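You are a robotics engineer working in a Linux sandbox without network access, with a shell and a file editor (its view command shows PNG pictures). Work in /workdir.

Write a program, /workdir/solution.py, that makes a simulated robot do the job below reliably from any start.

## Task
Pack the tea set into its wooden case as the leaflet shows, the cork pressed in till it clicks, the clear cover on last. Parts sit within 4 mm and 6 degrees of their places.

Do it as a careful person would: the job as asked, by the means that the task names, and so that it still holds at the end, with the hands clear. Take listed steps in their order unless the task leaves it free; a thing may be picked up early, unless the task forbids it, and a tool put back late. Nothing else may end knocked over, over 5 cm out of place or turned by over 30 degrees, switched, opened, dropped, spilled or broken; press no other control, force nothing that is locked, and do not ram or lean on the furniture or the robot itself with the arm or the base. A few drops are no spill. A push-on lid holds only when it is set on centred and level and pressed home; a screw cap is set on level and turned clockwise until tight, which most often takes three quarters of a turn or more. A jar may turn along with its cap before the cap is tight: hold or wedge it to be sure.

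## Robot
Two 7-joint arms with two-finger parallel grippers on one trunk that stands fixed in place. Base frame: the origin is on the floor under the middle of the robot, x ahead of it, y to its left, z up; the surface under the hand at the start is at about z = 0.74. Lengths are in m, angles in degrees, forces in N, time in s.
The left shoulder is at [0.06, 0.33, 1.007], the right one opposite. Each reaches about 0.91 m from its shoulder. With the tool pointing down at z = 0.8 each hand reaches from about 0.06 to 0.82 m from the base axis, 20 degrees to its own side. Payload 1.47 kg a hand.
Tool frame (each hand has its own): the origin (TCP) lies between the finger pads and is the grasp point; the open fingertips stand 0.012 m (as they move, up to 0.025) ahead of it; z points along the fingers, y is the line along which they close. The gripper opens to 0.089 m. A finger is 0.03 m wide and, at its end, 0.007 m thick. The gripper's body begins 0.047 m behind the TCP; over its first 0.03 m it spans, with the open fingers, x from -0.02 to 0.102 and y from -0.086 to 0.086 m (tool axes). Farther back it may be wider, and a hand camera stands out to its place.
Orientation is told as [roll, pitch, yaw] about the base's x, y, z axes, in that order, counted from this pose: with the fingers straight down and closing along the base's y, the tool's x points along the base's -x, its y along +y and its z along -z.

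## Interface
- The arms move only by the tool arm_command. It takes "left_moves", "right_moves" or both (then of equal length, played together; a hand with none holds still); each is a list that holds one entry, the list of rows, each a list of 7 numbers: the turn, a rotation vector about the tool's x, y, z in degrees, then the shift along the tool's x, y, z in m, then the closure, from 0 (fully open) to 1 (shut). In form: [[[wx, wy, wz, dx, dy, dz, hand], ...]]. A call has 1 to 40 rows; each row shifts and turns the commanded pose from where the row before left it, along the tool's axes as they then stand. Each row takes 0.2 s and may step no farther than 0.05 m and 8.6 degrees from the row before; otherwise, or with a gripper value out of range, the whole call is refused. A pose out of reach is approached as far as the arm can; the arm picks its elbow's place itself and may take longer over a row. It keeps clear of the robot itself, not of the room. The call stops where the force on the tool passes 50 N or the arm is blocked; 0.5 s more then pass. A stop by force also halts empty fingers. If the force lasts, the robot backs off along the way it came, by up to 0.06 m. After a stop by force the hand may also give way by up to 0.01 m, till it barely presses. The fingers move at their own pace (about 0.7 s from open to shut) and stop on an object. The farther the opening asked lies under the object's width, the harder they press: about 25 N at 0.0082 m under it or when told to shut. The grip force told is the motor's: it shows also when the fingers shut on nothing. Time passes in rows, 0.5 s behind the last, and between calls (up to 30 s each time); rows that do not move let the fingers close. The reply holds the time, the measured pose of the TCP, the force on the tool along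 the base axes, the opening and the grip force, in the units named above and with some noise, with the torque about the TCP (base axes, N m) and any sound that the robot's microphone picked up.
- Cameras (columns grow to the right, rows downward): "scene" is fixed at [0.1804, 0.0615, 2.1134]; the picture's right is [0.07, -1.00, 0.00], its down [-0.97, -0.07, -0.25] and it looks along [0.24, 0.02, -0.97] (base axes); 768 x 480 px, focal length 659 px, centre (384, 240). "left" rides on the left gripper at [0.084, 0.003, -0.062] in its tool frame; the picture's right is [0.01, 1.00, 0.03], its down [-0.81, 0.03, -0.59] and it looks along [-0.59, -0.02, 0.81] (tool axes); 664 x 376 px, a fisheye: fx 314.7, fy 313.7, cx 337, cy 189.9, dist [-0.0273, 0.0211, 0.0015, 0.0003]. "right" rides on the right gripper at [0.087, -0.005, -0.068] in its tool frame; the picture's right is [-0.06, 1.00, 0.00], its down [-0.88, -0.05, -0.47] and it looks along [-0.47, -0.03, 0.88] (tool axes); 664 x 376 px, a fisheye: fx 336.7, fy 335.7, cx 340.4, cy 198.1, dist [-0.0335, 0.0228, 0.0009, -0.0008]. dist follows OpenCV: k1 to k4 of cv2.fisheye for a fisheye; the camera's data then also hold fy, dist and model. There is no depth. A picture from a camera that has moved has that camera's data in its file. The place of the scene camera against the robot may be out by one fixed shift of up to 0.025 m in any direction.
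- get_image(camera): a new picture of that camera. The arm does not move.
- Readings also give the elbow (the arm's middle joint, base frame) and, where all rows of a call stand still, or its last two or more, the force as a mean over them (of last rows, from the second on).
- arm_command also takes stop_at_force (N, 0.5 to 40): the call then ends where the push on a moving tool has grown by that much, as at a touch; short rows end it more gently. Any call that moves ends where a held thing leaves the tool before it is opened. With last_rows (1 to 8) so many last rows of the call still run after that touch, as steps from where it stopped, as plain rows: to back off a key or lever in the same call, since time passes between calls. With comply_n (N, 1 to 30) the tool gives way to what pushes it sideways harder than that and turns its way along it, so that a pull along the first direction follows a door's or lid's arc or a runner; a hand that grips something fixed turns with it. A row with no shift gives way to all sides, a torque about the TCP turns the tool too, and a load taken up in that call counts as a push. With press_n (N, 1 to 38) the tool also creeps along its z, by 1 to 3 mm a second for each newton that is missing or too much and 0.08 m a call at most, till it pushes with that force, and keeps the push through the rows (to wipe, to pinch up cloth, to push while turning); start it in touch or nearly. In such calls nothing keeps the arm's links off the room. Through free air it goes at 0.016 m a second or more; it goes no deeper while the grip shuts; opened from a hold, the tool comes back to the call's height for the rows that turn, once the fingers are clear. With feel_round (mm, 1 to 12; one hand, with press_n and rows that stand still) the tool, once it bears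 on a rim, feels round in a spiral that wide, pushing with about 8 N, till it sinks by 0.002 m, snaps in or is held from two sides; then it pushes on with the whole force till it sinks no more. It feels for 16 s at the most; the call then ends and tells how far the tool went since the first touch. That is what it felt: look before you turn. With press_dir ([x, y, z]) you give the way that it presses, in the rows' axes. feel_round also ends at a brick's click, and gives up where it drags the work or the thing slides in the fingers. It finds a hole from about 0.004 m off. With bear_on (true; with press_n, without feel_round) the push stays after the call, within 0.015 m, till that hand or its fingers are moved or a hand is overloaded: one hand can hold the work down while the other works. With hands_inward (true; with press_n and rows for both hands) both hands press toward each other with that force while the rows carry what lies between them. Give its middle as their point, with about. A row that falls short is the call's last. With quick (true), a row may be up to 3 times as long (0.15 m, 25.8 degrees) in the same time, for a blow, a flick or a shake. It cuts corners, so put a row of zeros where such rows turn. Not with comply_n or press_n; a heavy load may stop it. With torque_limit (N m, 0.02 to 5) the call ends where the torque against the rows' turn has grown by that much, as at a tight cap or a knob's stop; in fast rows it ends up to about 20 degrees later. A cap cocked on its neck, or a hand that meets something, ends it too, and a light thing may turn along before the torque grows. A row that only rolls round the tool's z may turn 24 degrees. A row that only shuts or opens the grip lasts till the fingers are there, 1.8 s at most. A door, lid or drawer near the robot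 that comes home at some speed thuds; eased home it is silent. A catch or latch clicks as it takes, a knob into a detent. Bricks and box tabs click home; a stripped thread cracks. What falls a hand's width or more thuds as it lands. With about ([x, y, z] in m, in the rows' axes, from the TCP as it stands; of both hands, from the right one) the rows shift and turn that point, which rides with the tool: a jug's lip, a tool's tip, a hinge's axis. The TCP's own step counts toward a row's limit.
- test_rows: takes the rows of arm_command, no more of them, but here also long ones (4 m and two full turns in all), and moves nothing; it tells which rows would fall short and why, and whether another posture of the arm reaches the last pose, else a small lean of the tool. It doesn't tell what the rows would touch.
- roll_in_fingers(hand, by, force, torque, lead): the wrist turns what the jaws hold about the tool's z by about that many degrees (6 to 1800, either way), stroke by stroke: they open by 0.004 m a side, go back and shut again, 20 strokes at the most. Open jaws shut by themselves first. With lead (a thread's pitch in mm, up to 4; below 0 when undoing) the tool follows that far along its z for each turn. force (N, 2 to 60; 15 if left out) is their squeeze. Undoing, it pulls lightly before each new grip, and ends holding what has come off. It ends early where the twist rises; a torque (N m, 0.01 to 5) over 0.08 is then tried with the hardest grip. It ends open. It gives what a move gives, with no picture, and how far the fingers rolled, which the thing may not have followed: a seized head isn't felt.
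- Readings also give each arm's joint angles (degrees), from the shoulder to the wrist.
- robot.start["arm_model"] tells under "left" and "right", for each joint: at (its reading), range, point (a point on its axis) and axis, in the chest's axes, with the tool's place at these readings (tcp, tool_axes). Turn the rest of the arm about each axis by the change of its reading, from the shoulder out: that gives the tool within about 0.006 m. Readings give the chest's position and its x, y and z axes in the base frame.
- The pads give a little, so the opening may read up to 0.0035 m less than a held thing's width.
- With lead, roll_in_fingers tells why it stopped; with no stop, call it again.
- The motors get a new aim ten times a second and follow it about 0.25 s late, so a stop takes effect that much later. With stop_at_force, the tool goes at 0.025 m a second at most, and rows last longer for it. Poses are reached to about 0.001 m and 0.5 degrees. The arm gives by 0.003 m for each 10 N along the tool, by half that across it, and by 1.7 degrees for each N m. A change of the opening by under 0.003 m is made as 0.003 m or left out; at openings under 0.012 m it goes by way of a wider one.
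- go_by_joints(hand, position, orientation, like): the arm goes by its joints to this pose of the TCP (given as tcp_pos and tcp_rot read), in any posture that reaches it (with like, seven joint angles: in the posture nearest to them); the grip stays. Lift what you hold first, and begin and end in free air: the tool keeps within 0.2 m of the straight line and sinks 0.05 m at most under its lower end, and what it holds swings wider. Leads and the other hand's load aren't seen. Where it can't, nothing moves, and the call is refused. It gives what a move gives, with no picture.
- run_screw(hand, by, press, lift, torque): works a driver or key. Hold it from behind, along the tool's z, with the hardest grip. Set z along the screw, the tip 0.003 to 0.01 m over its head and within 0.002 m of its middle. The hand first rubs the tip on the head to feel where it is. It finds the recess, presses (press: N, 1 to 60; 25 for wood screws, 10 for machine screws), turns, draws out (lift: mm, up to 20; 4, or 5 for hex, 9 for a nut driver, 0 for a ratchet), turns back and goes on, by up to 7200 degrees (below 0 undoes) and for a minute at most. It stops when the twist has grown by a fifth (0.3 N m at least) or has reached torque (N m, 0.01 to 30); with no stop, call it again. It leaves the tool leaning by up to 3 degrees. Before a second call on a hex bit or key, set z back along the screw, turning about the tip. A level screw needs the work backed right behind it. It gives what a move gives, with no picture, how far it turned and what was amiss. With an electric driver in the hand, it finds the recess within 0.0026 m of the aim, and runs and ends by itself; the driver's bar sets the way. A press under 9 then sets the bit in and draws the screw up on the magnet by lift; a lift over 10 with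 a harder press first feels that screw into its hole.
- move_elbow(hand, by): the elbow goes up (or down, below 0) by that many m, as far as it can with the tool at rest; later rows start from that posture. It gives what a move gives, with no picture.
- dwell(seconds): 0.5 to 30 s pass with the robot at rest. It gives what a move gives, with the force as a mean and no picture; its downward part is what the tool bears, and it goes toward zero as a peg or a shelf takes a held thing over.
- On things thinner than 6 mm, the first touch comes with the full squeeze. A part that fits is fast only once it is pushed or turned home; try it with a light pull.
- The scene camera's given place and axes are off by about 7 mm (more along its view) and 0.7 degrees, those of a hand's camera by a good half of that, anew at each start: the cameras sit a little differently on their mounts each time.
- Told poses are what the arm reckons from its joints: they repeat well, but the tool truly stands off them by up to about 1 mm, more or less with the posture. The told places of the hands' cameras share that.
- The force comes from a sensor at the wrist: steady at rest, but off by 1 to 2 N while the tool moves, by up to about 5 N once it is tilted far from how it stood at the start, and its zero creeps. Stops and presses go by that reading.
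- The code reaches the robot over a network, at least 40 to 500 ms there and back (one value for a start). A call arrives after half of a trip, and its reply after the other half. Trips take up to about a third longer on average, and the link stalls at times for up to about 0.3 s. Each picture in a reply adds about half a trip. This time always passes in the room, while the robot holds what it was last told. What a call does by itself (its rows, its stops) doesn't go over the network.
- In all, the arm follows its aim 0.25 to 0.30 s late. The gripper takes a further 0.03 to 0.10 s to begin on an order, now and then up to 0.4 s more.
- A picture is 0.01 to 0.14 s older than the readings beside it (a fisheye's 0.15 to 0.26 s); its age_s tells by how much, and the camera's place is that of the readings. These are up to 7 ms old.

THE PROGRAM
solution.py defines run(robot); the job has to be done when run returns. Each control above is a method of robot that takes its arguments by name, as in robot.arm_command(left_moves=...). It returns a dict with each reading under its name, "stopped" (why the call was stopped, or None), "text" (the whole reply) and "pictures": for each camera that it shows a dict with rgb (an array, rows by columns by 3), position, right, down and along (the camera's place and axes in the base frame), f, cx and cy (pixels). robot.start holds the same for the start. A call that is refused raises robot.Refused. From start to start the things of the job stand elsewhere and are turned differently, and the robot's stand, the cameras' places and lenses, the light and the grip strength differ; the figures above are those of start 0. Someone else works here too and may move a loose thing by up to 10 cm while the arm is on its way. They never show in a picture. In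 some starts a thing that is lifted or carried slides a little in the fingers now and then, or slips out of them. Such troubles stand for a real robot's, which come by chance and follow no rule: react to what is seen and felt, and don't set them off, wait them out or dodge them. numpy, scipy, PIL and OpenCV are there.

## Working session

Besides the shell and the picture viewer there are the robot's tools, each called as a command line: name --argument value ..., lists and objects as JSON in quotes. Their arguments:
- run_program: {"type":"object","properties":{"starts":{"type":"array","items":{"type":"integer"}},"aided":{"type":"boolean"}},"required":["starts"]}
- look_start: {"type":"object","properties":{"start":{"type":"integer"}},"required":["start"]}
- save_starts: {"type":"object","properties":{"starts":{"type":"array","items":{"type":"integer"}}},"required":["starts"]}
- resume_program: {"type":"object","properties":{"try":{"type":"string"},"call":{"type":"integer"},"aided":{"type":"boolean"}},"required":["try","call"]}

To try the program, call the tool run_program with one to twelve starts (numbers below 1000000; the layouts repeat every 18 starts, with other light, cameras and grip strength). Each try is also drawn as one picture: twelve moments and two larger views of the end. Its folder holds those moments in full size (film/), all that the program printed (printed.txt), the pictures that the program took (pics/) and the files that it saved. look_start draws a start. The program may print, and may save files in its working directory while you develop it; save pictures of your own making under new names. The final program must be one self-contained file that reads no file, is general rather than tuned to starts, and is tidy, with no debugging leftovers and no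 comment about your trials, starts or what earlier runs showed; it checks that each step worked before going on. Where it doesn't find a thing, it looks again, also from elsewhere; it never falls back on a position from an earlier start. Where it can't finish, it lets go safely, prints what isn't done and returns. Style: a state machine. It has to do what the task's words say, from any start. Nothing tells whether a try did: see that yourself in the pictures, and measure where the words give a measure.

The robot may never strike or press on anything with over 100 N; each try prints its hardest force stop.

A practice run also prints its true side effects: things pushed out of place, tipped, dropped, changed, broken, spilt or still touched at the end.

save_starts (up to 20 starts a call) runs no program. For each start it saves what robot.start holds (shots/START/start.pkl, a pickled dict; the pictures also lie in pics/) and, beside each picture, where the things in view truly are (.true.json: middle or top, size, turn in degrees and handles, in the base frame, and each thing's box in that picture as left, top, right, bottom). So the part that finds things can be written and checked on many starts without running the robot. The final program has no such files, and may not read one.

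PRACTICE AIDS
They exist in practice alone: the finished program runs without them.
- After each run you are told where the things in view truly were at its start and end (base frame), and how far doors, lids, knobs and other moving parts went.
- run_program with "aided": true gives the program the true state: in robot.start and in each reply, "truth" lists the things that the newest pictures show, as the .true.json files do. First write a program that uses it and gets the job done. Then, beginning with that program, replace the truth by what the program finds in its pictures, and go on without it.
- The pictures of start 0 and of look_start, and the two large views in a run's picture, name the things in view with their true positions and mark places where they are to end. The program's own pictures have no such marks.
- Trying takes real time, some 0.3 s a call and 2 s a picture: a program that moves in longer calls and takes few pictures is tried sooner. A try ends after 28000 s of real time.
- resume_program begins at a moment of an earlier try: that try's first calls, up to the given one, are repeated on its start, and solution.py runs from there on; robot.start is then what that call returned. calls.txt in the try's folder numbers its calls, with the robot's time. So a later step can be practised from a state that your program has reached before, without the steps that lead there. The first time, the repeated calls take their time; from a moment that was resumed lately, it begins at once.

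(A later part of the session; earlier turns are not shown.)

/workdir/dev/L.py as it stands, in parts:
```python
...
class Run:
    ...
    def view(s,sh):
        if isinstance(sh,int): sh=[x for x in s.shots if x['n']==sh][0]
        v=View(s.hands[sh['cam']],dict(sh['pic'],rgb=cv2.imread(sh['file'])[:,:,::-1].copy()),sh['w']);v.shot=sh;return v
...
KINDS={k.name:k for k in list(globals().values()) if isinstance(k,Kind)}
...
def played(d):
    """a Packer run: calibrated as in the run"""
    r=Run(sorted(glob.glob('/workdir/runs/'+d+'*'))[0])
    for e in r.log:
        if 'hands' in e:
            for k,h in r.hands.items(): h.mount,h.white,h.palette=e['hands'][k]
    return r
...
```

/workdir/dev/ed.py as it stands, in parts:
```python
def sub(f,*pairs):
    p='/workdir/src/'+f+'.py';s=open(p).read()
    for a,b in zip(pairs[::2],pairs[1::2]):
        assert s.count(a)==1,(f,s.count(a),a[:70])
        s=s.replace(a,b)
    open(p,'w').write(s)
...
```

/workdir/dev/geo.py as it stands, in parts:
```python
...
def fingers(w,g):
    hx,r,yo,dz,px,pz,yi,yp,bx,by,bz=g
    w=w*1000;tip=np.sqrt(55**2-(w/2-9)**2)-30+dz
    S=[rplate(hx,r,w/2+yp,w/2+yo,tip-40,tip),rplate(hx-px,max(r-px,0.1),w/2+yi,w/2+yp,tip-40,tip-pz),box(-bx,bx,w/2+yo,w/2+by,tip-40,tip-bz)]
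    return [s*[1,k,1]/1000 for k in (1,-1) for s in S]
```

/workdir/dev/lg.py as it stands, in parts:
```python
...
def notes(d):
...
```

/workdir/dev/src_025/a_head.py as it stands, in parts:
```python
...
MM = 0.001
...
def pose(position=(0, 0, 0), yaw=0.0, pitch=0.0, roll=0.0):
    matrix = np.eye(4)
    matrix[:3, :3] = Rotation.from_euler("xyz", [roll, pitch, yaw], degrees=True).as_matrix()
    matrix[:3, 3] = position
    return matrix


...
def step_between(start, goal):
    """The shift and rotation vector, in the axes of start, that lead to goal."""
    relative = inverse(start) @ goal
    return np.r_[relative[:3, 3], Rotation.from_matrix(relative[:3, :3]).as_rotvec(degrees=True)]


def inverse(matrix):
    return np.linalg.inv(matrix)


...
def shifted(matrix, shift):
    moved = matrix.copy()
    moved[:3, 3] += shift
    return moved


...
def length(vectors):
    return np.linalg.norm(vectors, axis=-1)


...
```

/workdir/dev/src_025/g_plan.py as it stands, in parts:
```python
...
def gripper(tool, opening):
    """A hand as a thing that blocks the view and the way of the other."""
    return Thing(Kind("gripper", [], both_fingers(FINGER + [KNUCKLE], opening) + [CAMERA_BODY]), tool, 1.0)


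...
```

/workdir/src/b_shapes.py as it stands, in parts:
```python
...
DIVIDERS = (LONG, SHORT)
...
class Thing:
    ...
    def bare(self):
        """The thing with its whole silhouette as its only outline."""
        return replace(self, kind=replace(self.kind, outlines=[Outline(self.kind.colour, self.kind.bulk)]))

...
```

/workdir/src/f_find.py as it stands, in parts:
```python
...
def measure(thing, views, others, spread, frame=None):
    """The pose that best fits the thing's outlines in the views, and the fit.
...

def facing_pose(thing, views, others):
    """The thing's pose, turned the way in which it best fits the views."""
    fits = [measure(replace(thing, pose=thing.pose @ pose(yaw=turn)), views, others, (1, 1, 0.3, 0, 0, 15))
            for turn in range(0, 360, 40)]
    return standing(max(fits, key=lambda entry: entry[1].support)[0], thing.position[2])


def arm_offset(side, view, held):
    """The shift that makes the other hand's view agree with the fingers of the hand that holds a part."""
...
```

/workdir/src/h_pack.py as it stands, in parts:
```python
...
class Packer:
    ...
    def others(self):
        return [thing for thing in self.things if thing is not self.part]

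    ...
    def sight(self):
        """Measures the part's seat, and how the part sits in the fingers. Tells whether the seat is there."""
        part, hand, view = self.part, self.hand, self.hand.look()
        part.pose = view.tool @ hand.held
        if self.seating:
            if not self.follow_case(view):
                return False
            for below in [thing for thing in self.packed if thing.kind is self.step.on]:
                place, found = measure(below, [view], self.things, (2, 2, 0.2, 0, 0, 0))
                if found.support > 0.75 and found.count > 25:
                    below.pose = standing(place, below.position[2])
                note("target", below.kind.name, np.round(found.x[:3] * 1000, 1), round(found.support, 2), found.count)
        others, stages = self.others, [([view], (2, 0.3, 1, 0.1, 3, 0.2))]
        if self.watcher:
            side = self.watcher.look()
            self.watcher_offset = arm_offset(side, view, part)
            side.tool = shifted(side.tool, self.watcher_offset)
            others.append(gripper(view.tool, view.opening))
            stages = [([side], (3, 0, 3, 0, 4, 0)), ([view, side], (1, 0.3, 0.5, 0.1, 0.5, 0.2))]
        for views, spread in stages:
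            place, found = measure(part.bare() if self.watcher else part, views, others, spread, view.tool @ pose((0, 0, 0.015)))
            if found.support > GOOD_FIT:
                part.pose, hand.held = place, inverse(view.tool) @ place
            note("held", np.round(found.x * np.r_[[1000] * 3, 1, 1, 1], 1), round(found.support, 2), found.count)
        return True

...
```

```bash
cd /workdir; cat src/g_plan.py; cat dev/hooks.py dev/L.py dev/final.py dev/ed.py dev/lg.py; ls runs | tail -20
```

```text
# ---------------------------------------------------------------- choosing a grasp

MEETING_POINT = (0.42, 0.0, 1.0)    # where one hand holds a part out to the other


@dataclass
class Grasp:
    hand: Hand
    hold: np.ndarray        # the tool's pose in the part's frame
    held: np.ndarray        # the part's pose in the tool frame, where the tool may lean to be in reach
    width: float            # of the part between the pads
    opening: float          # for taking it
    cost: float
    spin: float = 0.0       # the turn of the part on its place, one under which it looks the same
    spot: np.ndarray = None  # where the part is brought, if not to its seat
    then: "Grasp" = None    # how the other hand takes the part over

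    @property
    def loose(self):
        """The opening for letting go."""
        return max(self.width + 6 * MM, 13 * MM)


def solids_near(things, position, reach=0.2):
    near = [thing for thing in things if length((thing.position - position)[:2]) < reach + thing.kind.radius * thing.mm]
    table = [table_solid(thing) for thing in things if thing.kind is CASE]
    return [solid for thing in near for solid in thing.solids()] + table


def as_gripped(tool, place, hold):
    """A thing's pose in the tool frame once the pads have squared it up between them."""
    relative = inverse(tool) @ place @ hold
    pitch = np.degrees(np.arctan2(relative[0, 2], relative[2, 2]))
    return pose(relative[:3, 3] * (1, 0, 1), pitch=pitch) @ inverse(hold)


def strain(hand, tool, opening, solids):
    """The cost of a pose, for little room round the gripper and for an awkward arm."""
    room = clearance(transform(tool, hand_points(opening)), solids) / MM
    roll, distance = abs(hand.roll_for(tool)), hand.bearing(tool[:3, 3])[1]
    most = 166 - max(0, tilt_of(tool @ FINGERS_DOWN) - 20) / 4
    if roll > most or room < -1:
        return np.inf
    return 12 * np.exp(-room / 1.5) + np.exp(-room / 10) + (roll / most) ** 12 + 2 * (distance / 0.72) ** 8


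def packing_grips(thing):
    """The grips with which a thing can be packed, as (the fingertips' place in its frame, width, cost)."""
    kind = thing.kind
    for (offset, fingertips, cost), turn in product(kind.grips, range(0, 360, kind.grip_turn)):
        yield pose(yaw=turn) @ pose((-offset * thing.mm, 0, fingertips * thing.mm)), kind.width * thing.mm, cost


def lifting_grips(thing):
    """The grips from above on a thing that has fallen over: a divider by its edges, others across their axis."""
    height, width = np.array(thing.kind.waist) * thing.mm
    x, y, z = thing.pose[:3, 2]
    if thing.kind in DIVIDERS:
        for offset, side, turn in product((21, -21, 48, -48), (90, -90), (0, 180)):
            yield pose((offset * thing.mm, 0, height), roll=side) @ pose(yaw=turn), width, abs(offset) / 20
    else:
        for turn, (over, cost) in product(range(0, 360, 180 if z > -0.98 else 45), ((-4, 0), (4, 4), (10, 8))):
            place = pose(transform(thing.pose, height * UP) + over * MM * UP, np.degrees(np.arctan2(y, x)) + turn)
            yield inverse(thing.pose) @ place, width, cost


def takes(hands, thing, grips, others):
    """The grasps that take a thing by one of the grips, cheapest first."""
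    solids, grasps = solids_near(others, thing.position), []
    plays = ((8, 0),) if thing.kind in DIVIDERS else ((12, 0), (6, 2))
    for hand, (place, width, cost), (play, extra) in product(hands, grips, plays):
        hold, opening = backed(place @ FINGERS_DOWN, fingertip(width)), width + play * MM
        tool, lean = hand.eased(thing.pose @ hold)
        askew = abs(step_between(thing.pose @ hold, tool)[3])
        if lean <= 20 and askew <= 6:
            cost += extra + strain(hand, tool, opening, solids) + 0.3 * lean + askew
            grasps.append(Grasp(hand, hold, as_gripped(tool, thing.pose, hold), width, opening, cost))
    return sorted((grasp for grasp in grasps if np.isfinite(grasp.cost)), key=lambda grasp: grasp.cost)


def plan_grasp(hands, thing, goal, others, limit=np.inf):
    """The cheapest grasp with which one hand takes the thing and sets it at the goal, if any."""
    solids, best = solids_near(others, goal[:3, 3]), None
    for grasp in takes(hands, thing, packing_grips(thing), others):
        hand = grasp.hand
        if grasp.cost >= limit:
            break
        for spin in range(0, 360, thing.kind.period):
            tool = goal @ pose(yaw=spin) @ inverse(grasp.held)
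            if min(hand.slack(tool) + hand.slack(raised(tool, thing.kind.hover))) >= 0:
                swing = abs(hand.roll_for(tool) - hand.roll_for(thing.pose @ grasp.hold))
                total = grasp.cost + strain(hand, tool, grasp.loose, solids) + swing / 300
                if total < limit:
                    best, limit = replace(grasp, spin=spin, cost=total), total
    return best


def gripper(tool, opening):
    """A hand as a thing that blocks the view and the way of the other."""
    return Thing(Kind("gripper", [], both_fingers(FINGER + [KNUCKLE], opening) + [CAMERA_BODY]), tool, 1.0)


def plan_handover(hands, thing, goal, others):
    """The cheapest grasp that lifts a fallen thing and holds it out to the other hand, if any.

    Where they meet, both hands lean by the same angle, each to its own side.
    """
    best, limit = None, np.inf
    for grasp, yaw in product(takes(hands, thing, lifting_grips(thing), others)[:8], (0, 25, -25)):
        giver, takers = grasp.hand, [hand for hand in hands if hand is not grasp.hand]
        x, y, _ = grasp.hold[:3, :3] @ (0.01, 0, -1)
        offered = (pose(MEETING_POINT, yaw + 90 * np.sign(giver.shoulder[1]), -tilt_of(grasp.hold @ FINGERS_DOWN) / 2)
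                   @ pose(yaw=-np.degrees(np.arctan2(y, x))))
        tool = offered @ grasp.hold
        cost = grasp.cost + strain(giver, tool, grasp.opening, []) + abs(giver.roll_for(tool)) / 60 + abs(yaw) / 50
        then = cost < limit and plan_grasp(takers, replace(thing, pose=offered), goal,
                                           others + [gripper(tool, grasp.opening)], limit - cost)
        if then:
            best, limit = replace(grasp, spot=offered, then=then), cost + then.cost
    return best


def lookout(hand, worker, part, others):
    """A pose from which the hand's camera sees the face of the part that the worker holds."""
    solids = solids_near(others, part.position, 0.35)
    hull = [faces(transform(worker.tool, hand_points(worker.opening)))]
    inward = -np.sign(hand.shoulder[1])
    ways = []
    for apart, past in product(range(55, 170, 5), (0, 20, -20)):
        direction = worker.bearing(part.position)[0] + inward * apart
        position = transform(pose(part.position, direction), (-0.22, 0, 0.11))
        tool = pose(position, direction + past, -22) @ FINGERS_DOWN
        body = transform(tool, hand_points(FULL_OPENING))
        if (min(hand.slack(tool)) > 0.01 and abs(hand.roll_for(tool)) < 158
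                and clearance(body, solids) > 0.025 and clearance(body, hull) > 0.05):
            unseen = hidden((tool @ hand.mount)[:3, 3], part.points(part.kind.skin) - 0.03 * UP, solids).mean()
            edge_on = np.cos(np.radians(direction - yaw_of(part.pose))) ** 4
            swing = abs(hand.roll_for(tool) - hand.roll)
            ways.append((unseen + 2 * edge_on + (45 / apart) ** 4 + abs(past) / 200 + swing / 1500, tool))
    if not ways:
        raise Trouble("the other hand finds no place to watch from")
    return min(ways, key=lambda way: way[0])[1]




# ---- development hooks (not part of the final program)
import pickle as _pk, sys as _sys, time as _time, traceback as _tb
_LOG = []; _CAP = 700
class _Spy:
    def __init__(self, robot):
        self._r = robot; self.start = robot.start; self.Refused = robot.Refused; self.truth = robot.start.get('truth'); self.n = 0
    def __getattr__(self, name):
        f = getattr(self._r, name)
        def call(**kw):
            if self.n > _CAP: raise RuntimeError('call cap')
            r = f(**kw); self.n += 1
            st = [x.name for x in _tb.extract_stack()[:-1]]
            st = st[len(st) - st[::-1].index('run'):]
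            e = {k: v for k, v in r.items() if k not in ('pictures',)}
            e.update(call=name, n=self.n, stack=st, kw={k: (v if 'moves' not in k else len(v[0])) for k, v in kw.items()}, cpu=_time.process_time())
            if r.get('pictures'): e['pics'] = {c: {k: v for k, v in p.items() if k != 'rgb'} for c, p in r['pictures'].items()}
            h = _sys._getframe(1).f_locals.get('self')
            if hasattr(h, 'side'): e['aim'] = h.aim.copy(); e['side'] = h.side
            if 'truth' in r: self.truth = r['truth']
            if name != 'get_image': e.pop('truth', None)
            _LOG.append(e)
            return r
        return call
def note(*a, **k):
    p = _sys._getframe(1).f_locals.get('self')
    if hasattr(p, 'things'):
        k['world'] = [(t.kind.name, t.pose.copy(), t.mm) for t in p.things]; k['part'] = p.things.index(p.part) if p.part in p.things else None
    if 'things' in k: k['things'] = [(t.kind.name, t.pose.copy(), t.mm) for t in k['things']]
    _LOG.append({'call': 'note', 'text': ' '.join(str(x) for x in a), **k})
def note_hook(touched, goal, hand):
    note('hook', bool(touched), np.round(step_between(goal, hand.tool) * np.r_[[1000] * 3, 1, 1, 1], 1), hand.force); return touched
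_run = run
def run(robot):
    np.set_printoptions(suppress=True, precision=4, linewidth=200)
    try:
        _run(_Spy(robot))
    except Exception:
        x = _sys.exc_info(); print('EXC', repr(x[1]), [(f.name, f.lineno) for f in _tb.extract_tb(x[2])[3:]])
    finally:
        s = {k: v for k, v in robot.start.items() if k != 'pictures'}
        s['pics'] = {c: {k: v for k, v in p.items() if k != 'rgb'} for c, p in robot.start['pictures'].items()}
        _pk.dump((s, _LOG), open('log.pkl', 'wb'))
"""offline loader: from L import *  gives the solution's names and Run(dir)"""
import glob,pickle,json,os,sys,time
for _f in sorted(glob.glob('/workdir/src/*.py')): exec(compile(open(_f).read(),_f,'exec'))
np.set_printoptions(suppress=True,precision=3,linewidth=220)
NAMES={'long divider':LONG,'short divider':SHORT,'small blue cup':CUP,'white brewing mug':MUG,'steel infuser':INFUSER,'white mug lid':LID,'small red caddy':CADDY,'tea frog':FROG,'clear cover':COVER,'cork stopper':CORK,'tea set case':CASE}
def true_scale(start):
    t=json.load(open(f'/workdir/shots/{start%18}/pics/000_scene.true.json'))['things']
    nom={'long divider':[195,5,28],'short divider':[128],'tea set case':[230,163,31],'divider rest':[110,125,14],'clear cover':[220.4,153.4,113]}
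    a=[(x['size'][i]*1000,n) for x in t if x['name'] in nom for i,n in enumerate(nom[x['name']])]
    return (max((u-0.5)/n for u,n in a)+min((u+0.5)/n for u,n in a))/2
class Run:
    def __init__(s,d):
        s.dir=d=d if d.startswith('/') else '/workdir/runs/'+d; s.n=int(d.split('start')[-1].split('_')[0]); s.mm=true_scale(s.n)*MM
        s.start,s.log=pickle.load(open(d+'/log.pkl','rb')); s.start['pictures']=s.start['pics']
        for c,p in s.start['pics'].items(): p['rgb']=cv2.imread(f'{d}/pics/000_{c}.png')[:,:,::-1].copy()
        s.hands={h:Hand(s,h) for h in ('left','right')}
        fs=sorted([f for f in glob.glob(d+'/pics/*.png') if '/000_' not in f],key=lambda f:int(os.path.basename(f).split('_')[0]))
        s.shots=[];last=s.start;tag='';k=0;s.truth=list(s.start.get('truth') or [])
        for e in s.log:
            if e['call']=='note': tag=e['text']
            elif e['call']=='get_image':
                c=e['kw']['camera'];s.shots.append(dict(tag=tag,cam=c,file=fs[k] if k<len(fs) else None,pic=e['pics'][c],w=last.get(c+'_grip_width'),truth=e.get('truth'),stack=e['stack'],n=e['n'],last=last));k+=1
                for a in e.get('truth') or []:
                    if tag=='survey' and not any(a['name']==b['name'] and length(np.array(a['centre'])-b['centre'])<0.005 for b in s.truth): s.truth.append(a)
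            elif 't' in e: last=e
    def view(s,sh):
        if isinstance(sh,int): sh=[x for x in s.shots if x['n']==sh][0]
        v=View(s.hands[sh['cam']],dict(sh['pic'],rgb=cv2.imread(sh['file'])[:,:,::-1].copy()),sh['w']);v.shot=sh;return v
    def views(s,tag): return [s.view(x) for x in s.shots if x['tag'].startswith(tag)]
    def things(s,truth=None):
        return [Thing(NAMES[a['name']],pose((*a['centre'][:2],a['foot_top_z'][0]),a['yaw']),s.mm) for a in truth or s.truth if a['name'] in NAMES]
COL=sorted(glob.glob('/workdir/runs/00[78]_start*'),key=lambda d:int(d.split('start')[-1]))
def show(view,things=(),z=2,g=0.7,crop=None,blockers=True):
    im=cv2.resize((255*(view.rgb[:,:,::-1]/255.)**g).astype(np.uint8),None,fx=z,fy=z,interpolation=cv2.INTER_CUBIC)
    for t in things:
        for o in t.kind.outlines:
            _,px,n=Sighting(view,o,lambda x:inverse(view.camera)@scaled(t.pose,t.mm),[s for u in things if u is not t and blockers and u.kind is not COVER for s in u.solids()]).expected(0)
            for u in (px+.5)*z-.5: cv2.circle(im,(int(u[0]*16),int(u[1]*16)),12,(0,255,255),-1,cv2.LINE_AA,4)
    if crop is not None:
        c=(view.project(things[0].points([[0,0,things[0].kind.height/2]]))[0]+.5)*z
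        im=cv2.getRectSubPix(im,crop,(float(c[0]),float(c[1])))
    return im[::-1,::-1].copy()
def sheet(ims,cols,out='/workdir/my/a.png',scale=1):
    from mont import mont
    mont(out,ims,cols,scale,rot=False)
def label(im,t): cv2.putText(im,str(t),(4,16),0,0.5,(255,255,255),2);cv2.putText(im,str(t),(4,16),0,0.5,(0,0,255),1);return im
def calibrated(d):
    """Run with mounts and white from a cached truth-started calibration"""
    r=Run(d);f=r.dir+'/cal.pkl'
    if not os.path.exists(f):
        V=r.views('survey')+r.views('case')
        B={h:blended([v for v in V if v.hand is h]) for h in r.hands.values()}
        for h in B: calibrate_on_fingers(h,B[h])
        case=[t for t in r.things() if t.kind is CASE][0]
        calibrate_on_case(case,V,B)
        pickle.dump(({k:(h.mount,h.white) for k,h in r.hands.items()},case.pose,case.mm),open(f,'wb'))
    m,p,mm=pickle.load(open(f,'rb'))
    for k,h in r.hands.items(): h.mount,h.white=m[k]
    r.case=Thing(CASE,p,mm)
    V=r.views('survey');learn_colour('table',r.case.points(lathe((150,0),(175,0),(200,0))),V);learn_colour('brown',r.case.points(lathe((20,FLOOR),(40,FLOOR))),V)
    return r
KINDS={k.name:k for k in list(globals().values()) if isinstance(k,Kind)}
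KINDS['gripper']=gripper(np.eye(4),0.03).kind
def played(d):
    """a Packer run: calibrated as in the run"""
    r=Run(sorted(glob.glob('/workdir/runs/'+d+'*'))[0])
    for e in r.log:
        if 'hands' in e:
            for k,h in r.hands.items(): h.mount,h.white,h.palette=e['hands'][k]
    return r
def world(r,n):
    """things as believed at the first note after call n, and the part"""
    k=0
    for e in r.log:
        k=e.get('n',k)
        if k>=n and 'world' in e:
            T=[Thing(KINDS[a],p,mm) for a,p,mm in e['world']];return T,(T[e['part']] if e['part'] is not None else None)
"""builds the tidy solution.py from src"""
import ast,glob,re,builtins,collections
s=''.join(open(f).read() for f in sorted(glob.glob('/workdir/src/*.py')))
s=s.replace('''            else:
                note("MISFIT", self.misfit(step))
''','')
s=re.sub(r'note_hook\((.*), goal, hand\)',r'\1',s)
L=s.split('\n');drop=set()
for n in ast.walk(ast.parse(s)):
    if isinstance(n,ast.Expr) and isinstance(n.value,ast.Call) and getattr(n.value.func,'id','')=='note': drop|=set(range(n.lineno-1,n.end_lineno))
L=[l for i,l in enumerate(L) if i not in drop and not re.match(r'\s*(thing\.dbg|find_parts\.c|arm_offset\.f|find_fallen\.fits) = ',l)]
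s='\n'.join(L).rstrip('\n')+'\n'
T=ast.parse(s);open('/workdir/solution.py','w').write(s)
load=collections.Counter();store=set()
for n in ast.walk(T):
    if isinstance(n,ast.Name): load[n.id]+=isinstance(n.ctx,ast.Load);store|={n.id} if isinstance(n.ctx,ast.Store) else set()
    elif isinstance(n,ast.Attribute): load[n.attr]+=isinstance(n.ctx,ast.Load);store|={n.attr} if isinstance(n.ctx,ast.Store) else set()
    elif isinstance(n,(ast.FunctionDef,ast.ClassDef)): store.add(n.name)
    elif isinstance(n,ast.alias): store.add(n.asname or n.name)
    elif isinstance(n,ast.arg): store.add(n.arg)
print('unused',[x for x in store if not load[x]])
print('undefined',{n.id for n in ast.walk(T) if isinstance(n,ast.Name) and n.id not in store and not hasattr(builtins,n.id)})
for f in ast.walk(T):
    if isinstance(f,ast.FunctionDef):
        N=[n for n in ast.walk(f) if isinstance(n,ast.Name)]
        u=({n.id for n in N if isinstance(n.ctx,ast.Store)}|{a.arg for a in f.args.args})-{n.id for n in N if isinstance(n.ctx,ast.Load)}-{'_'}
        if u: print('unused local',f.name,u)
print(len(L),'lines; over 120:',[i+1 for i,l in enumerate(L) if len(l)>120])
def sub(f,*pairs):
    p='/workdir/src/'+f+'.py';s=open(p).read()
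    for a,b in zip(pairs[::2],pairs[1::2]):
        assert s.count(a)==1,(f,s.count(a),a[:70])
        s=s.replace(a,b)
    open(p,'w').write(s)
def method(f,name,new):
    """replaces a def (top level or method) by new text ('' deletes)"""
    import ast
    p='/workdir/src/'+f+'.py';s=open(p).read();L=s.split('\n')
    n=[x for x in ast.walk(ast.parse(s)) if isinstance(x,(ast.FunctionDef,ast.ClassDef)) and x.name==name]
    if len(n)>1: n=[x for x in n if x.col_offset==len(new.lstrip('\n'))-len(new.lstrip())]
    assert len(n)==1,(name,len(n));n=n[0]
    a=min([n.lineno]+[d.lineno for d in n.decorator_list])-1
    if new: L[a:n.end_lineno]=new.strip('\n').split('\n')
    else: del L[a:n.end_lineno+(1 if n.col_offset else 2)]
    open(p,'w').write('\n'.join(L))
"""python3 dev/lg.py RUNGLOB [regex] : notes of a run, with errors against the truth (mm in case axes, tilt believed/true)"""
import re
from L import *
def truth_err(kind,P,mm,truth,axes):
    c=transform(P,(0,0,kind.height/2*mm));A=[a for a in truth or [] if NAMES.get(a['name']) is kind]
    if not A: return None
    a=min(A,key=lambda a:length(c-a['centre']))
    return np.r_[(c-a['centre'])@axes[:3,:3]*1000,wrapped(yaw_of(P)-a['yaw'],kind.period if kind.period>15 else 180) if kind.grip_turn>15 or kind.period>15 else 0,tilt_of(P),a['tilt']]
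def notes(d):
    s,log=pickle.load(open(d+'/log.pkl','rb'));n=0;t=0;truth=None
    for e in log:
        n=e.get('n',n);t=e.get('t',t);truth=e.get('truth',truth);err=None;name=''
        x=e['text'] if e['call']=='note' else ('STOP '+str(e.get('stopped'))[14:90]+' '+e['stack'][0] if e.get('stopped') and 'as much as' not in e['stopped'] else None)
        if not x: continue
        w=x.split()[0]
        if e.get('part') is not None: name=e['world'][e['part']][0]
        if w in ('locate','held','check'): k,P,mm=e['world'][e['part']];err=truth_err(KINDS[k],P,mm,truth,e['world'][0][1])
        if w=='target': k,P,mm=[a for a in e['world'] if a[0]==x.split()[1]][0];err=truth_err(KINDS[k],P,mm,truth,e['world'][0][1])
        yield n,t,re.sub(r'\s+',' ',x).replace('[ ','[').replace('-0. ','0 ').replace('0. ','0 '),err,name,e
if __name__=='__main__':
  for d in sorted(glob.glob('/workdir/runs/'+sys.argv[1]+'*')):
    print('==',d.split('/')[-1])
    for n,t,x,err,name,e in notes(d):
        if len(sys.argv)>3 and not int(sys.argv[3])<=n<=int(sys.argv[4]): continue
        if (re.search(sys.argv[2],x) if len(sys.argv)>2 and sys.argv[2] else not re.match('state|locate|lower False|hook False',x)): print(n,x,name if x[0].isupper() else '','' if err is None else 'ERR '+' '.join('%.1f'%v for v in err))
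025_start45
025_start46
025_start47
025_start48
025_start49
025_start50
026_start58
026_start59
026_start60
026_start69
026_start70
026_start71
026_start72
026_start73
026_start74
026_start75
027_start59
027_start70
027_start71
027_start74
```

```bash
cd /workdir/dev; python3 lg.py 027 "^review" | head -60; python3 lg.py 027_start70 "held|BLOCK|TROUB|STOP|grip|lower|check" | sed -n 20,80p
```

```text
== 027_start59
326 review long divider 0.99 358 0.29   
326 review short divider 0.95 246 0.07   
326 review short divider 1.0 235 0.17   
326 review caddy 0.87 34 0.19   
326 review frog 0.87 170 0.29   
326 review mug 1.0 19 0.35   
326 review cork 0.91 153 0.04   
326 review infuser 0.89 17 0.23   
326 review lid 0.97 123 0.21   
326 review cup 0.93 150 0.1   
326 review cup 0.9 106 0.2   
326 review cup 0.99 85 0.16   
== 027_start70
592 review long divider 0.97 418 0.21   
592 review short divider 0.97 287 0.26   
592 review short divider 0.97 268 0.07   
592 review caddy 0.61 23 0.11   
592 review frog 0.81 164 0.31   
592 review mug 0.79 19 0.05   
592 review cork 0.9 164 0.56   
592 review infuser 0.64 9 0.48   
592 review lid 0.92 111 0.5   
592 review cup 0.98 169 0.13   
592 review cup 0.95 161 0.18   
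592 review cup 0.95 144 0.46   
== 027_start71
360 review long divider 0.99 332 0.15   
360 review short divider 0.97 231 0.06   
360 review short divider 1.0 188 0.09   
360 review caddy 0.88 36 0.63   
360 review frog 0.77 147 0.29   
360 review mug 0.94 15 0.2   
360 review cork 0.83 139 0.13   
360 review infuser 0.84 21 0.48   
360 review lid 0.93 99 0.4   
360 review cup 0.92 133 0.3   
360 review cup 0.92 105 0.19   
360 review cup 0.94 82 0.05   
== 027_start74
333 review long divider 0.99 319 0.11   
333 review short divider 0.95 208 0.03   
333 review short divider 1.0 242 0.1   
333 review caddy 0.76 25 0.22   
333 review frog 0.86 150 0.32   
333 review mug 1.0 16 0.14   
333 review cork 0.93 139 0.13   
333 review infuser 0.93 26 0.18   
333 review lid 0.94 101 0.17   
333 review cup 0.92 137 0.13   
333 review cup 0.88 95 0.21   
333 review cup 0.98 84 0.25   
97 held [-0.3 0 1.5 0 3.7 0 ] 0.98 55  ERR 0.4 0.1 -0.8 0.3 3.8 4.0
97 held [0 0 0 0 0 0.] 0.98 55  ERR 0.4 0.1 -0.8 0.3 3.8 4.0
100 held [0.3 0 -0.1 0 0 0 ] 1.0 61  ERR 0.6 0.8 -0.8 0.3 0.3 0.0
100 held [0 0 0 0 0 -0.] 1.0 61  ERR 0.6 0.8 -0.8 0.3 0.3 0.0
106 state lower short divider  
107 lower False [2.4 -0.5 -3. -0.1 -0.3 0 ] [0 0 0.]  
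108 lower True [2.7 -0.4 0.5 -0.1 -0.2 0 ] [-0.2 0.2 0.4]  
110 state check short divider  
112 check [-0.3 -0.5 -0.6 0 0 -0.3] 0.98 259  ERR -0.2 -0.2 -0.1 0.3 0.0 0.0
120 grip 5.0 [0 0.1 -0.3]  
125 held [-1. 0 1.1 0 -0.1 0 ] 0.98 52  ERR -0.6 -0.4 -1.0 -0.2 0.2 0.0
125 held [0 0 0 0 0 0.] 0.98 52  ERR -0.6 -0.4 -1.0 -0.2 0.2 0.0
128 held [0.2 0 0 0 0 0 ] 1.0 59  ERR 0.1 0.1 -0.4 -0.2 0.2 0.0
128 held [0 0 0 0 0 0.] 1.0 59  ERR 0.1 0.1 -0.4 -0.2 0.2 0.0
136 state lower short divider  
137 lower False [1. 0.5 -2.4 -0.5 0.2 0.3] [-0.3 0.4 -0.6]  
138 lower True [1.3 0.6 0.6 -0.4 -0.1 0.3] [-0.3 0.1 0.1]  
140 state check short divider  
142 check [0.2 0.5 -0.6 0 0 0 ] 0.99 267  ERR 0.7 -0.9 -0.1 0.3 0.0 0.0
150 grip 48.6 [0 -0.1 -0.4]  
153 held [-0.7 0 0.7 0 0.3 0 ] 0.76 81  ERR -0.5 -0.6 0.0 0.0 0.5 0.0
155 held [-0.2 0 0.1 0 -0.2 0 ] 0.81 84  ERR -0.3 -0.3 0.1 0.0 0.2 0.0
156 state lower caddy  
157 lower False [0.1 0.2 -2.9 -0.1 0.2 0 ] [-0.2 0.3 -0.9]  
158 lower True [-0.1 0.3 0.1 -0.1 0.2 0 ] [0 0.4 -0.3]  
160 state check caddy  
161 check [0.1 -0.2 0.1 0 0 0 ] 0.9 79  ERR -0.7 -0.4 0.3 0.0 0.0 0.0
168 grip 33.8 [-0.3 0 -0.1]  
171 held [-1.4 -0.1 -1. 0 5.4 0 ] 0.43 36  ERR 0.4 0.0 17.0 -0.8 0.4 1.0
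173 held [2.2 -0.2 0 0 -1.1 0 ] 0.39 39  ERR -0.5 -0.1 16.5 -0.8 0.1 1.0
174 state lower frog  
175 lower True [0 0.6 -16.6 -0.1 -0.1 0 ] [0 -0.2 0.3]  
175 BLOCKED 16.6 frog 
177 held [0 -0.5 0 0 -1.5 0 ] 0.38 35  ERR -0.1 0.3 15.8 -0.8 0.1 3.0
179 held [-0.1 -0.4 0.2 0 -1.2 0 ] 0.35 33  ERR -0.2 0.5 16.7 -0.8 0.3 3.0
180 state lower frog  
181 lower True [0.4 0 -16.8 0.3 0.2 0 ] [-0.3 0.4 -0.1]  
181 BLOCKED 16.8 frog 
183 held [0 -0.4 0.1 0 -1.9 0 ] 0.34 32  ERR -0.3 0.1 16.1 -0.8 0.3 3.0
185 held [-0.6 -0.2 0 0 0.5 0 ] 0.36 32  ERR -0.5 0.1 16.8 -0.8 0.4 3.0
186 state lower frog  
187 lower True [-0.3 0.6 -16.6 -0.2 0.1 0 ] [0 0 -0.5]  
187 BLOCKED 16.6 frog 
189 held [-0.3 -0.4 0.3 0 -1.4 0 ] 0.36 33  ERR -0.9 0.7 15.8 -0.8 0.3 3.0
191 held [-0.4 -0.4 0.4 0 -1.3 0 ] 0.37 35  ERR -0.6 1.2 16.7 -0.8 0.3 4.0
192 state lower frog  
193 lower True [0.1 -0.6 -16.6 0.2 -0.3 0.1] [-0.1 0.2 0.1]  
193 BLOCKED 16.6 frog 
195 held [-0.3 -0.3 0.3 0 -1.3 0 ] 0.33 31  ERR -0.9 0.6 16.5 -0.8 0.3 4.0
197 held [-0.5 -0.3 -0.3 0 0.4 0 ] 0.34 30  ERR -0.5 0.5 16.0 -0.8 0.4 3.0
198 state lower frog  
199 lower True [-0.3 1.1 -16.5 -0.3 0.2 0 ] [-0.3 0.5 0.1]  
199 BLOCKED 16.5 frog 
201 held [-0.2 -0.4 0.2 0 -1.3 0 ] 0.37 34  ERR -1.3 0.5 15.7 -0.8 0.4 3.0
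203 held [-0.2 -0.3 0.5 0 -1.4 0 ] 0.32 30  ERR -0.7 0.7 16.6 -0.8 0.3 4.0
204 state lower frog  
205 lower True [-0.5 -0.7 -16.6 0.2 0.2 0 ] [-0.5 0.4 0.1]  
205 BLOCKED 16.6 frog 
207 held [-0.2 -0.4 0.2 0 -1.5 0 ] 0.38 35  ERR -0.5 1.2 16.6 -0.8 0.3 4.0
209 held [-0.2 -0.4 0.3 0 -1.6 0 ] 0.37 35  ERR -0.8 0.8 16.3 -0.5 0.2 3.0
210 state lower frog  
```

```bash
cd /workdir/dev; cat t34.py; python3 t34.py 2>&1 | tail -70
```

```text
from lg import *
for d in sorted(glob.glob('/workdir/runs/01[4-9]*/log.pkl')+glob.glob('/workdir/runs/02*/log.pkl')):
    o=[];first=False;pn=''
    for n,t,x,err,name,e in notes(d[:-8]):
        pn=name or pn
        if x.startswith('grip'): first=True
        if x.startswith('held') and first:
            first=False;v=[float(u) for u in re.findall(r'-?\d+\.?\d*',x)]
            if v[6]<0.55 or abs(v[2])>2 or abs(v[0])>2.5 or err is not None and length(err[:3])>2.5: o.append('%s[%s x%.0f z%.0f p%.0f s%.2f err%s]'%(name[:5],n,v[0],v[2],v[4],v[6],'' if err is None else err[:3].round().astype(int)))
        if x.startswith('STOP') and 'left the tool' in x: o.append('SLIP %s %s r%s'%(pn[:5],x.split()[-1],x.split()[1]))
    if o: print(d.split('/')[-2][1:].replace('_start',':'),' '.join(o[:6]))
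14:3 short[75 x-1 z0 p0 s0.83 err[ 0 -2  2]]
15:19 short[109 x0 z2 p-0 s0.59 err[0 0 0]]
16:19 mug[173 x3 z-2 p2 s0.78 err[3 1 3]]
16:22 SLIP long  pick r4 short[100 x-0 z2 p4 s0.99 err[0 0 0]] SLIP caddy pick r4 mug[203 x2 z-0 p2 s0.83 err[-1  2  2]] lid[264 x-0 z-4 p2 s0.95 err[ 1 -1  0]]
16:23 caddy[151 x3 z-3 p1 s0.87 err[ 3 -1  3]] mug[188 x3 z-2 p1 s0.80 err[2 0 3]] infus[229 x2 z4 p2 s0.98 err[1 1 2]] cover[326 x-0 z4 p-0 s0.95 err[-1  0  1]]
16:24 caddy[137 x3 z-2 p2 s0.75 err[-2  2  3]] frog[156 x2 z0 p-0 s0.98 err[1 0 4]] mug[248 x3 z-2 p2 s0.82 err[2 3 4]] SLIP cover carry r9
16:25 caddy[135 x3 z-2 p2 s0.87 err[ 1 -2  2]] mug[172 x3 z-2 p2 s0.76 err[-2  3  2]]
16:3 caddy[146 x3 z-2 p2 s0.83 err[3 1 3]] mug[183 x3 z-2 p2 s0.86 err[4 2 3]] cover[318 x0 z5 p-0 s0.96 err[1 0 1]]
18:30 SLIP long  carry r12
18:35 long [61 x-0 z-0 p-0 s0.50 err[ 0  1 -1]] SLIP long  pick r4 long [98 x-0 z6 p0 s0.92 err[0 0 0]] SLIP short pick r5
19:32 SLIP long  pick r5
19:38 SLIP long  pick r4
20:36 SLIP short pick r5
20:40 caddy[135 x-1 z2 p1 s0.74 err[ 0 -2 -1]]
20:41 SLIP mug _drop_carry r9 SLIP lid pick r5
21:28 SLIP long  pick r5
22:36 frog[173 x1 z-1 p-1 s0.76 err[0 1 3]] infus[294 x3 z0 p8 s1.00 err[1 0 0]]
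25:43 SLIP cover pick r5
25:45 mug[175 x0 z-0 p0 s0.93 err[0 1 2]] lid[244 x0 z-0 p1 s0.97 err[1 2 2]]
25:46 SLIP cover carry r4
25:47 caddy[135 x-1 z2 p1 s0.81 err[ 0 -1 -2]]
25:49 mug[189 x0 z5 p-0 s0.82 err[-2  0  2]] cup[290 x-2 z0 p-0 s0.53 err[ 1  0 -1]] SLIP cup carry r4
27:59 SLIP caddy carry r4 cover[337 x0 z4 p0 s0.95 err[-1  0  2]]
27:70 frog[171 x-1 z-1 p5 s0.43 err[ 0  0 17]] SLIP frog back_off r6
27:74 SLIP mug pick r5
```

```bash
cd /workdir/dev; python3 lg.py 027_start70 "" 210 420 | grep -v "^[0-9]* target" | grep -v "^[0-9]* held" | cut -c1-150 | head -90
```

```text
== 027_start70
211 lower True [0 0.2 -16.6 -0.1 -0.3 -0.2] [-0.4 0.6 -0.3]  
211 BLOCKED 16.6 frog 
217 lower True [0 0.4 -16.6 0.2 0.1 -0.2] [-0.1 0.1 -0.4]  
217 BLOCKED 16.6 frog 
218 TROUBLE back_off the frog does not go in frog 
222 lower True [0.5 0.9 -16.2 -0.2 -0.2 0.2] [-0.5 0.2 -0.2]  
222 BLOCKED 16.2 frog 
226 lower True [-0.2 -0.3 -16. 0.1 0.2 0.2] [-0.6 0.1 0.8]  
226 BLOCKED 16.0 frog 
230 lower True [-0.1 0 -16.1 -0.2 -0.2 -0.3] [-0.5 -0.1 0.1]  
230 BLOCKED 16.1 frog 
234 lower True [0.5 0 -16.2 0.1 0.2 0.1] [-0.2 0.2 0.3]  
234 BLOCKED 16.2 frog 
238 lower True [-0.1 0.5 -16.4 0.2 0.1 0.1] [-0.2 0.5 -0.4]  
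238 BLOCKED 16.4 frog 
242 lower True [-0.5 0.3 -16.1 -0.1 -0.3 0.1] [0 0.3 -0.1]  
242 BLOCKED 16.1 frog 
246 lower True [0 -0.5 -16.2 0.2 0.1 0.1] [-0.1 0.1 0 ]  
246 BLOCKED 16.2 frog 
250 lower True [0 0.1 -16.1 -0.2 -0.1 -0.4] [-0.2 0.2 0.4]  
250 BLOCKED 16.1 frog 
251 TROUBLE back_off the frog does not go in frog 
255 lower True [-0.3 0.6 -16.4 -0.1 0.3 0.1] [0.5 0 -0.6]  
255 BLOCKED 16.4 frog 
259 lower True [0.2 0 -16.2 0 -0.3 0.1] [0.1 0.2 -0.4]  
259 BLOCKED 16.2 frog 
263 lower True [-0.6 0.2 -16.1 0.2 0.1 0.1] [-0.1 0.2 -0.3]  
263 BLOCKED 16.1 frog 
267 lower True [0 0 -16. -0.2 -0.1 0.1] [-0.1 -0.3 0.2]  
267 BLOCKED 16.0 frog 
271 lower True [0.1 -0.4 -16.1 0 0.3 -0.4] [-0.7 -0.2 0.4]  
271 BLOCKED 16.1 frog 
275 STOP 6 (left hand): the force on the tool passed its limit at 50 N (the readings lower  
275 lower True [-0.4 -0.5 -16.1 0 -0.3 0.1] [0.3 0.2 -1.4]  
275 BLOCKED 16.1 frog 
279 lower True [-0.4 0.8 -16. 0 -0.3 0.1] [-0.1 -0.2 0.1]  
279 BLOCKED 16.0 frog 
283 lower True [0 0.3 -16. 0.2 0.1 0.1] [0.4 0.1 -0.6]  
283 BLOCKED 16.0 frog 
284 TROUBLE back_off the frog does not go in frog 
288 STOP 6 (left hand): the force on the tool passed its limit at 50 N (the readings lower  
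288 lower True [-0.2 -0.1 -16.1 0 0.1 -0.1] [0.2 0.2 -0.9]  
288 BLOCKED 16.1 frog 
292 lower True [-0.5 -0.2 -15.9 0 0.1 -0.1] [-0.6 -0.2 0.6]  
292 BLOCKED 15.9 frog 
296 lower True [0.5 0.5 -16.1 0.2 -0.1 -0.1] [0.2 0.1 -0.4]  
296 BLOCKED 16.1 frog 
300 lower True [-0.2 -0.1 -17.2 -0.2 0.2 0.4] [-0.3 -0.3 0.1]  
300 BLOCKED 17.2 frog 
304 lower True [0 0.7 -17.3 0.2 -0.1 -0.1] [0.5 -0.1 -0.7]  
304 BLOCKED 17.3 frog 
308 lower True [-0.2 0.1 -17.2 -0.3 0.2 -0.1] [0.7 0.2 -0.2]  
308 BLOCKED 17.2 frog 
312 lower True [0.1 -0.4 -17.4 0 0 -0.1] [0.4 0.2 -0.2]  
312 BLOCKED 17.4 frog 
316 STOP 6 (left hand): the force on the tool passed its limit at 50 N (the readings lower  
316 lower True [0 -1.1 -17.4 0 0 -0.1] [0.8 0 -0.9]  
316 BLOCKED 17.4 frog 
317 TROUBLE back_off the frog does not go in frog 
321 lower True [-0.1 0.4 -17.4 0 0 -0.1] [-0.2 -0.2 0 ]  
321 BLOCKED 17.4 frog 
325 lower True [-0.3 -0.1 -17.3 0 0 -0.1] [0.1 -0.2 0.2]  
325 BLOCKED 17.3 frog 
329 lower True [0.4 0.3 -17.4 0.1 0 0.4] [0.3 0 -0.3]  
329 BLOCKED 17.4 frog 
333 lower True [0 0.1 -17.6 0.1 0 -0.1] [0.3 -0.3 0 ]  
333 BLOCKED 17.6 frog 
337 lower True [-0.4 -0.3 -17.6 0.1 0 -0.1] [-0.5 -0.3 0.5]  
337 BLOCKED 17.6 frog 
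341 lower True [0 -0.1 -17.4 0.1 0 -0.1] [0.1 -0.2 0 ]  
341 BLOCKED 17.4 frog 
345 lower True [0.3 0.7 -17.3 0 0 -0.1] [0 -0.1 0.4]  
345 BLOCKED 17.3 frog 
349 lower True [-0.3 0.1 -17.5 0 0 0.4] [0.1 -0.1 -0.6]  
349 BLOCKED 17.5 frog 
350 TROUBLE back_off the frog does not go in frog 
354 lower True [0.1 -0.2 -17.3 -0.1 0 -0.1] [0.1 0 -0.2]  
354 BLOCKED 17.3 frog 
358 lower True [0.5 0.5 -17.3 0 0 -0.1] [0.5 -0.2 -1.6]  
358 BLOCKED 17.3 frog 
362 lower True [-0.1 0.2 -17.3 0 0 -0.1] [-0.5 0 0.6]  
362 BLOCKED 17.3 frog 
366 lower True [-0.1 -0.1 -17.2 -0.2 0 0.4] [-0.4 0 0.7]  
366 BLOCKED 17.2 frog 
370 lower True [-0.3 0 -17.2 0 0 -0.1] [-0.5 -0.4 0.3]  
370 BLOCKED 17.2 frog 
374 lower True [0.1 0.5 -17.3 0 0 -0.1] [0.5 0 -0.6]  
374 BLOCKED 17.3 frog 
378 lower True [0.3 -0.1 -17.4 0 0 -0.1] [0.4 0.2 -0.8]  
```

```bash
cd /workdir/dev; cp -r ../src src_027; cat > e2.py <<'EOF'
from ed import *
sub('f_find','''def facing_pose(''','''def measure_held(thing, views, others, spread, tool):
    """Measures a thing in the fingers. Where it does not show as expected, it may have slid or swung there."""
    pads = tool @ pose((0, 0, 0.015))
    place, found = measure(thing, views, others, spread, pads)
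    if found.support < 0.75:
        guesses = [pads @ pose((0, 0, slide * MM), pitch=swing) @ inverse(pads) @ thing.pose
                   for slide, swing in product(range(0, 21, 4), (0, 12, -12))]
        fits = [measure(replace(thing, pose=guess), views, others, spread, pads) for guess in guesses]
        slid = max(fits, key=lambda entry: entry[1].support)
        if slid[1].support > found.support + 0.15:
            return slid
    return place, found


def facing_pose(''')
sub('h_pack','''            place, found = measure(part.bare() if self.watcher else part, views, others, spread, view.tool @ pose((0, 0, 0.015)))
''','''            place, found = measure_held(part.bare() if self.watcher else part, views, others, spread, view.tool)
''')
EOF
python3 e2.py
cat > t40.py <<'EOF'
"""held measurement under wrong beliefs"""
from lg import *
import collections
rng=np.random.default_rng(int(sys.argv[2]) if len(sys.argv)>2 else 0)
R=collections.defaultdict(list)
for d in sorted(glob.glob('/workdir/runs/'+sys.argv[1]+'*')):
    r=played(d.split('/')[-1]);first=False
    for n,t,x,err,name,e in notes(d):
        if x.startswith('grip'): first=True
        if x.startswith('held') and first:
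            first=False
            T=[Thing(KINDS[a],p,mm) for a,p,mm in e['world']];part=T[e['part']];others=[u for u in T if u is not part]
            sup=float(x.split()[-2])
            if sup<0.55: 
                v=r.view(n);p,f=measure_held(part,[v],others,(2,.3,1,.1,3,.2),v.tool);print('weak',d[-11:],n,name,sup,'->',round(f.support,2),(step_between(part.pose,p)*np.r_[1e3,1e3,1e3,1,1,1]).round(1));continue
            if part.kind in DIVIDERS:
                try: v=r.view(n-1);side=r.view(n)
                except IndexError: continue
                side.tool=shifted(side.tool,arm_offset(side,v,part));others.append(gripper(v.tool,v.opening));V=[side];sp=(3,0,3,0,4,0);th=part.bare()
            else: v=r.view(n);V=[v];sp=(2,.3,1,.1,3,.2);th=part
            pads=v.tool@pose((0,0,.015))
            for k in range(2):
                sl=rng.uniform(3,20);sw=rng.uniform(-12,12)*(k==1)
                wrong=pads@inverse(pose((0,0,sl*MM),pitch=sw))@inverse(pads)@part.pose
                t0=time.process_time();p,f=measure_held(replace(th,pose=wrong),V,others,sp,v.tool)
                dd=(p-part.pose)[:3,3]@v.tool[:3,:3]/MM
                R[name].append((sl,sw,f.support,*dd,length(step_between(p,part.pose)[3:]),time.process_time()-t0))
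for k,a in R.items():
    a=np.array(a);bad=(length(a[:,3:6])>3)
    print(k,len(a),'bad',bad.sum(),'cpu',a[:,7].mean().round(1),'| ',' ; '.join('sl%.0f sw%.0f s%.2f x%.0f z%.0f p%.0f'%(b[0],b[1],b[2],b[3],b[5],b[6]) for b in a[bad][:7]))
EOF
(python3 t40.py 027 > /tmp/a.txt 2>&1 &) ; python3 t40.py 025_start4[2-5]; sleep 5; cat /tmp/a.txt
```

```text
long divider 8 bad 0 cpu 0.3 |  
short divider 16 bad 0 cpu 0.6 |  
caddy 8 bad 0 cpu 3.0 |  
frog 8 bad 4 cpu 5.2 |  sl18 sw0 s0.81 x2 z-4 p2 ; sl8 sw-2 s0.79 x2 z-3 p2 ; sl7 sw-0 s0.82 x3 z-6 p3 ; sl19 sw6 s0.66 x2 z-18 p5
mug 8 bad 0 cpu 2.0 |  
cork 8 bad 1 cpu 1.8 |  sl13 sw-0 s0.79 x0 z-14 p0
infuser 8 bad 0 cpu 1.7 |  
lid 8 bad 0 cpu 1.1 |  
cup 26 bad 1 cpu 2.0 |  sl20 sw11 s0.82 x-6 z-21 p23
cover 8 bad 0 cpu 2.2 |  
weak 027_start70 171 frog 0.43 -> 0.69 [  0.3   0.  -15.6  -0.   -1.8   0. ]
long divider 8 bad 0 cpu 0.5 |  
short divider 16 bad 0 cpu 0.5 |  
caddy 10 bad 1 cpu 2.0 |  sl9 sw-0 s0.75 x4 z-8 p3
frog 8 bad 0 cpu 5.8 |  
mug 8 bad 0 cpu 1.8 |  
cork 8 bad 2 cpu 1.8 |  sl17 sw0 s0.81 x4 z-3 p4 ; sl8 sw-2 s0.85 x3 z-3 p4
infuser 8 bad 0 cpu 1.7 |  
lid 8 bad 0 cpu 1.1 |  
cup 24 bad 1 cpu 2.0 |  sl18 sw8 s0.81 x-3 z-15 p17
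cover 8 bad 0 cpu 2.1 |  
```

```bash
cd /workdir/dev; cat > t41.py <<'EOF'
"""gain of multi-start on unperturbed held views"""
from lg import *
import collections
R=collections.defaultdict(list)
for d in sorted(glob.glob('/workdir/runs/'+sys.argv[1]+'*')):
    r=played(d.split('/')[-1]);first=False
    for n,t,x,err,name,e in notes(d):
        if x.startswith('held'):
            T=[Thing(KINDS[a],p,mm) for a,p,mm in e['world']];part=T[e['part']];others=[u for u in T if u is not part]
            sup=float(x.split()[-2])
            if part.kind in DIVIDERS or sup>0.85 or sup<0.5 or n>400: continue
            v=r.view(n);pads=v.tool@pose((0,0,.015))
            G=[pads@pose((0,0,s*MM),pitch=w)@inverse(pads)@part.pose for s,w in product(range(0,21,4),(0,12,-12))]
            p,f=max((measure(replace(part,pose=g),[v],others,(2,.3,1,.1,3,.2),pads) for g in G),key=lambda a:a[1].support)
            R[name].append((f.support-sup,sup,*((p-part.pose)[:3,3]@v.tool[:3,:3]/MM)))
for k,a in R.items():
    a=np.array(a);a=a[np.argsort(-a[:,0])]
    print(k,len(a),' ; '.join('+%.2f s%.2f x%.0f z%.0f'%(b[0],b[1],b[2],b[4]) for b in a[:6]))
EOF
(python3 t41.py 027 > /tmp/a.txt 2>&1 &) ; python3 t41.py 025_start4[2-9]; sleep 5; cat /tmp/a.txt
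```

```text
caddy 6 +0.04 s0.81 x-0 z0 ; +0.02 s0.77 x-0 z0 ; +0.01 s0.59 x-0 z0 ; +0.00 s0.83 x0 z-0 ; +0.00 s0.85 x0 z-0 ; +-0.03 s0.83 x-0 z0
frog 18 +0.10 s0.70 x0 z-1 ; +0.09 s0.78 x0 z-1 ; +0.06 s0.71 x0 z-0 ; +0.05 s0.70 x1 z-2 ; +0.04 s0.66 x0 z-0 ; +0.02 s0.70 x0 z-0
cup 16 +0.14 s0.53 x2 z-1 ; +0.08 s0.53 x-3 z2 ; +0.05 s0.70 x0 z-0 ; +0.05 s0.83 x-0 z0 ; +0.04 s0.79 x-0 z0 ; +0.04 s0.85 x-0 z1
mug 1 +0.05 s0.82 x-1 z1
cork 2 +-0.00 s0.83 x0 z-0 ; +-0.00 s0.83 x0 z-0
caddy 6 +0.03 s0.79 x-0 z-0 ; +0.02 s0.77 x0 z0 ; +0.01 s0.82 x0 z-0 ; +0.01 s0.71 x-1 z1 ; +0.01 s0.81 x-0 z-0 ; +-0.01 s0.76 x-0 z0
frog 4 +0.04 s0.54 x-2 z3 ; +0.02 s0.79 x-0 z0 ; +0.02 s0.73 x0 z0 ; +-0.02 s0.69 x-2 z3
cup 10 +0.04 s0.79 x-1 z0 ; +0.04 s0.84 x0 z0 ; +0.04 s0.76 x-0 z0 ; +0.03 s0.75 x-1 z1 ; +0.03 s0.82 x-1 z0 ; +0.02 s0.75 x0 z-0
cork 2 +-0.00 s0.80 x-0 z0 ; +-0.01 s0.78 x0 z-0
```

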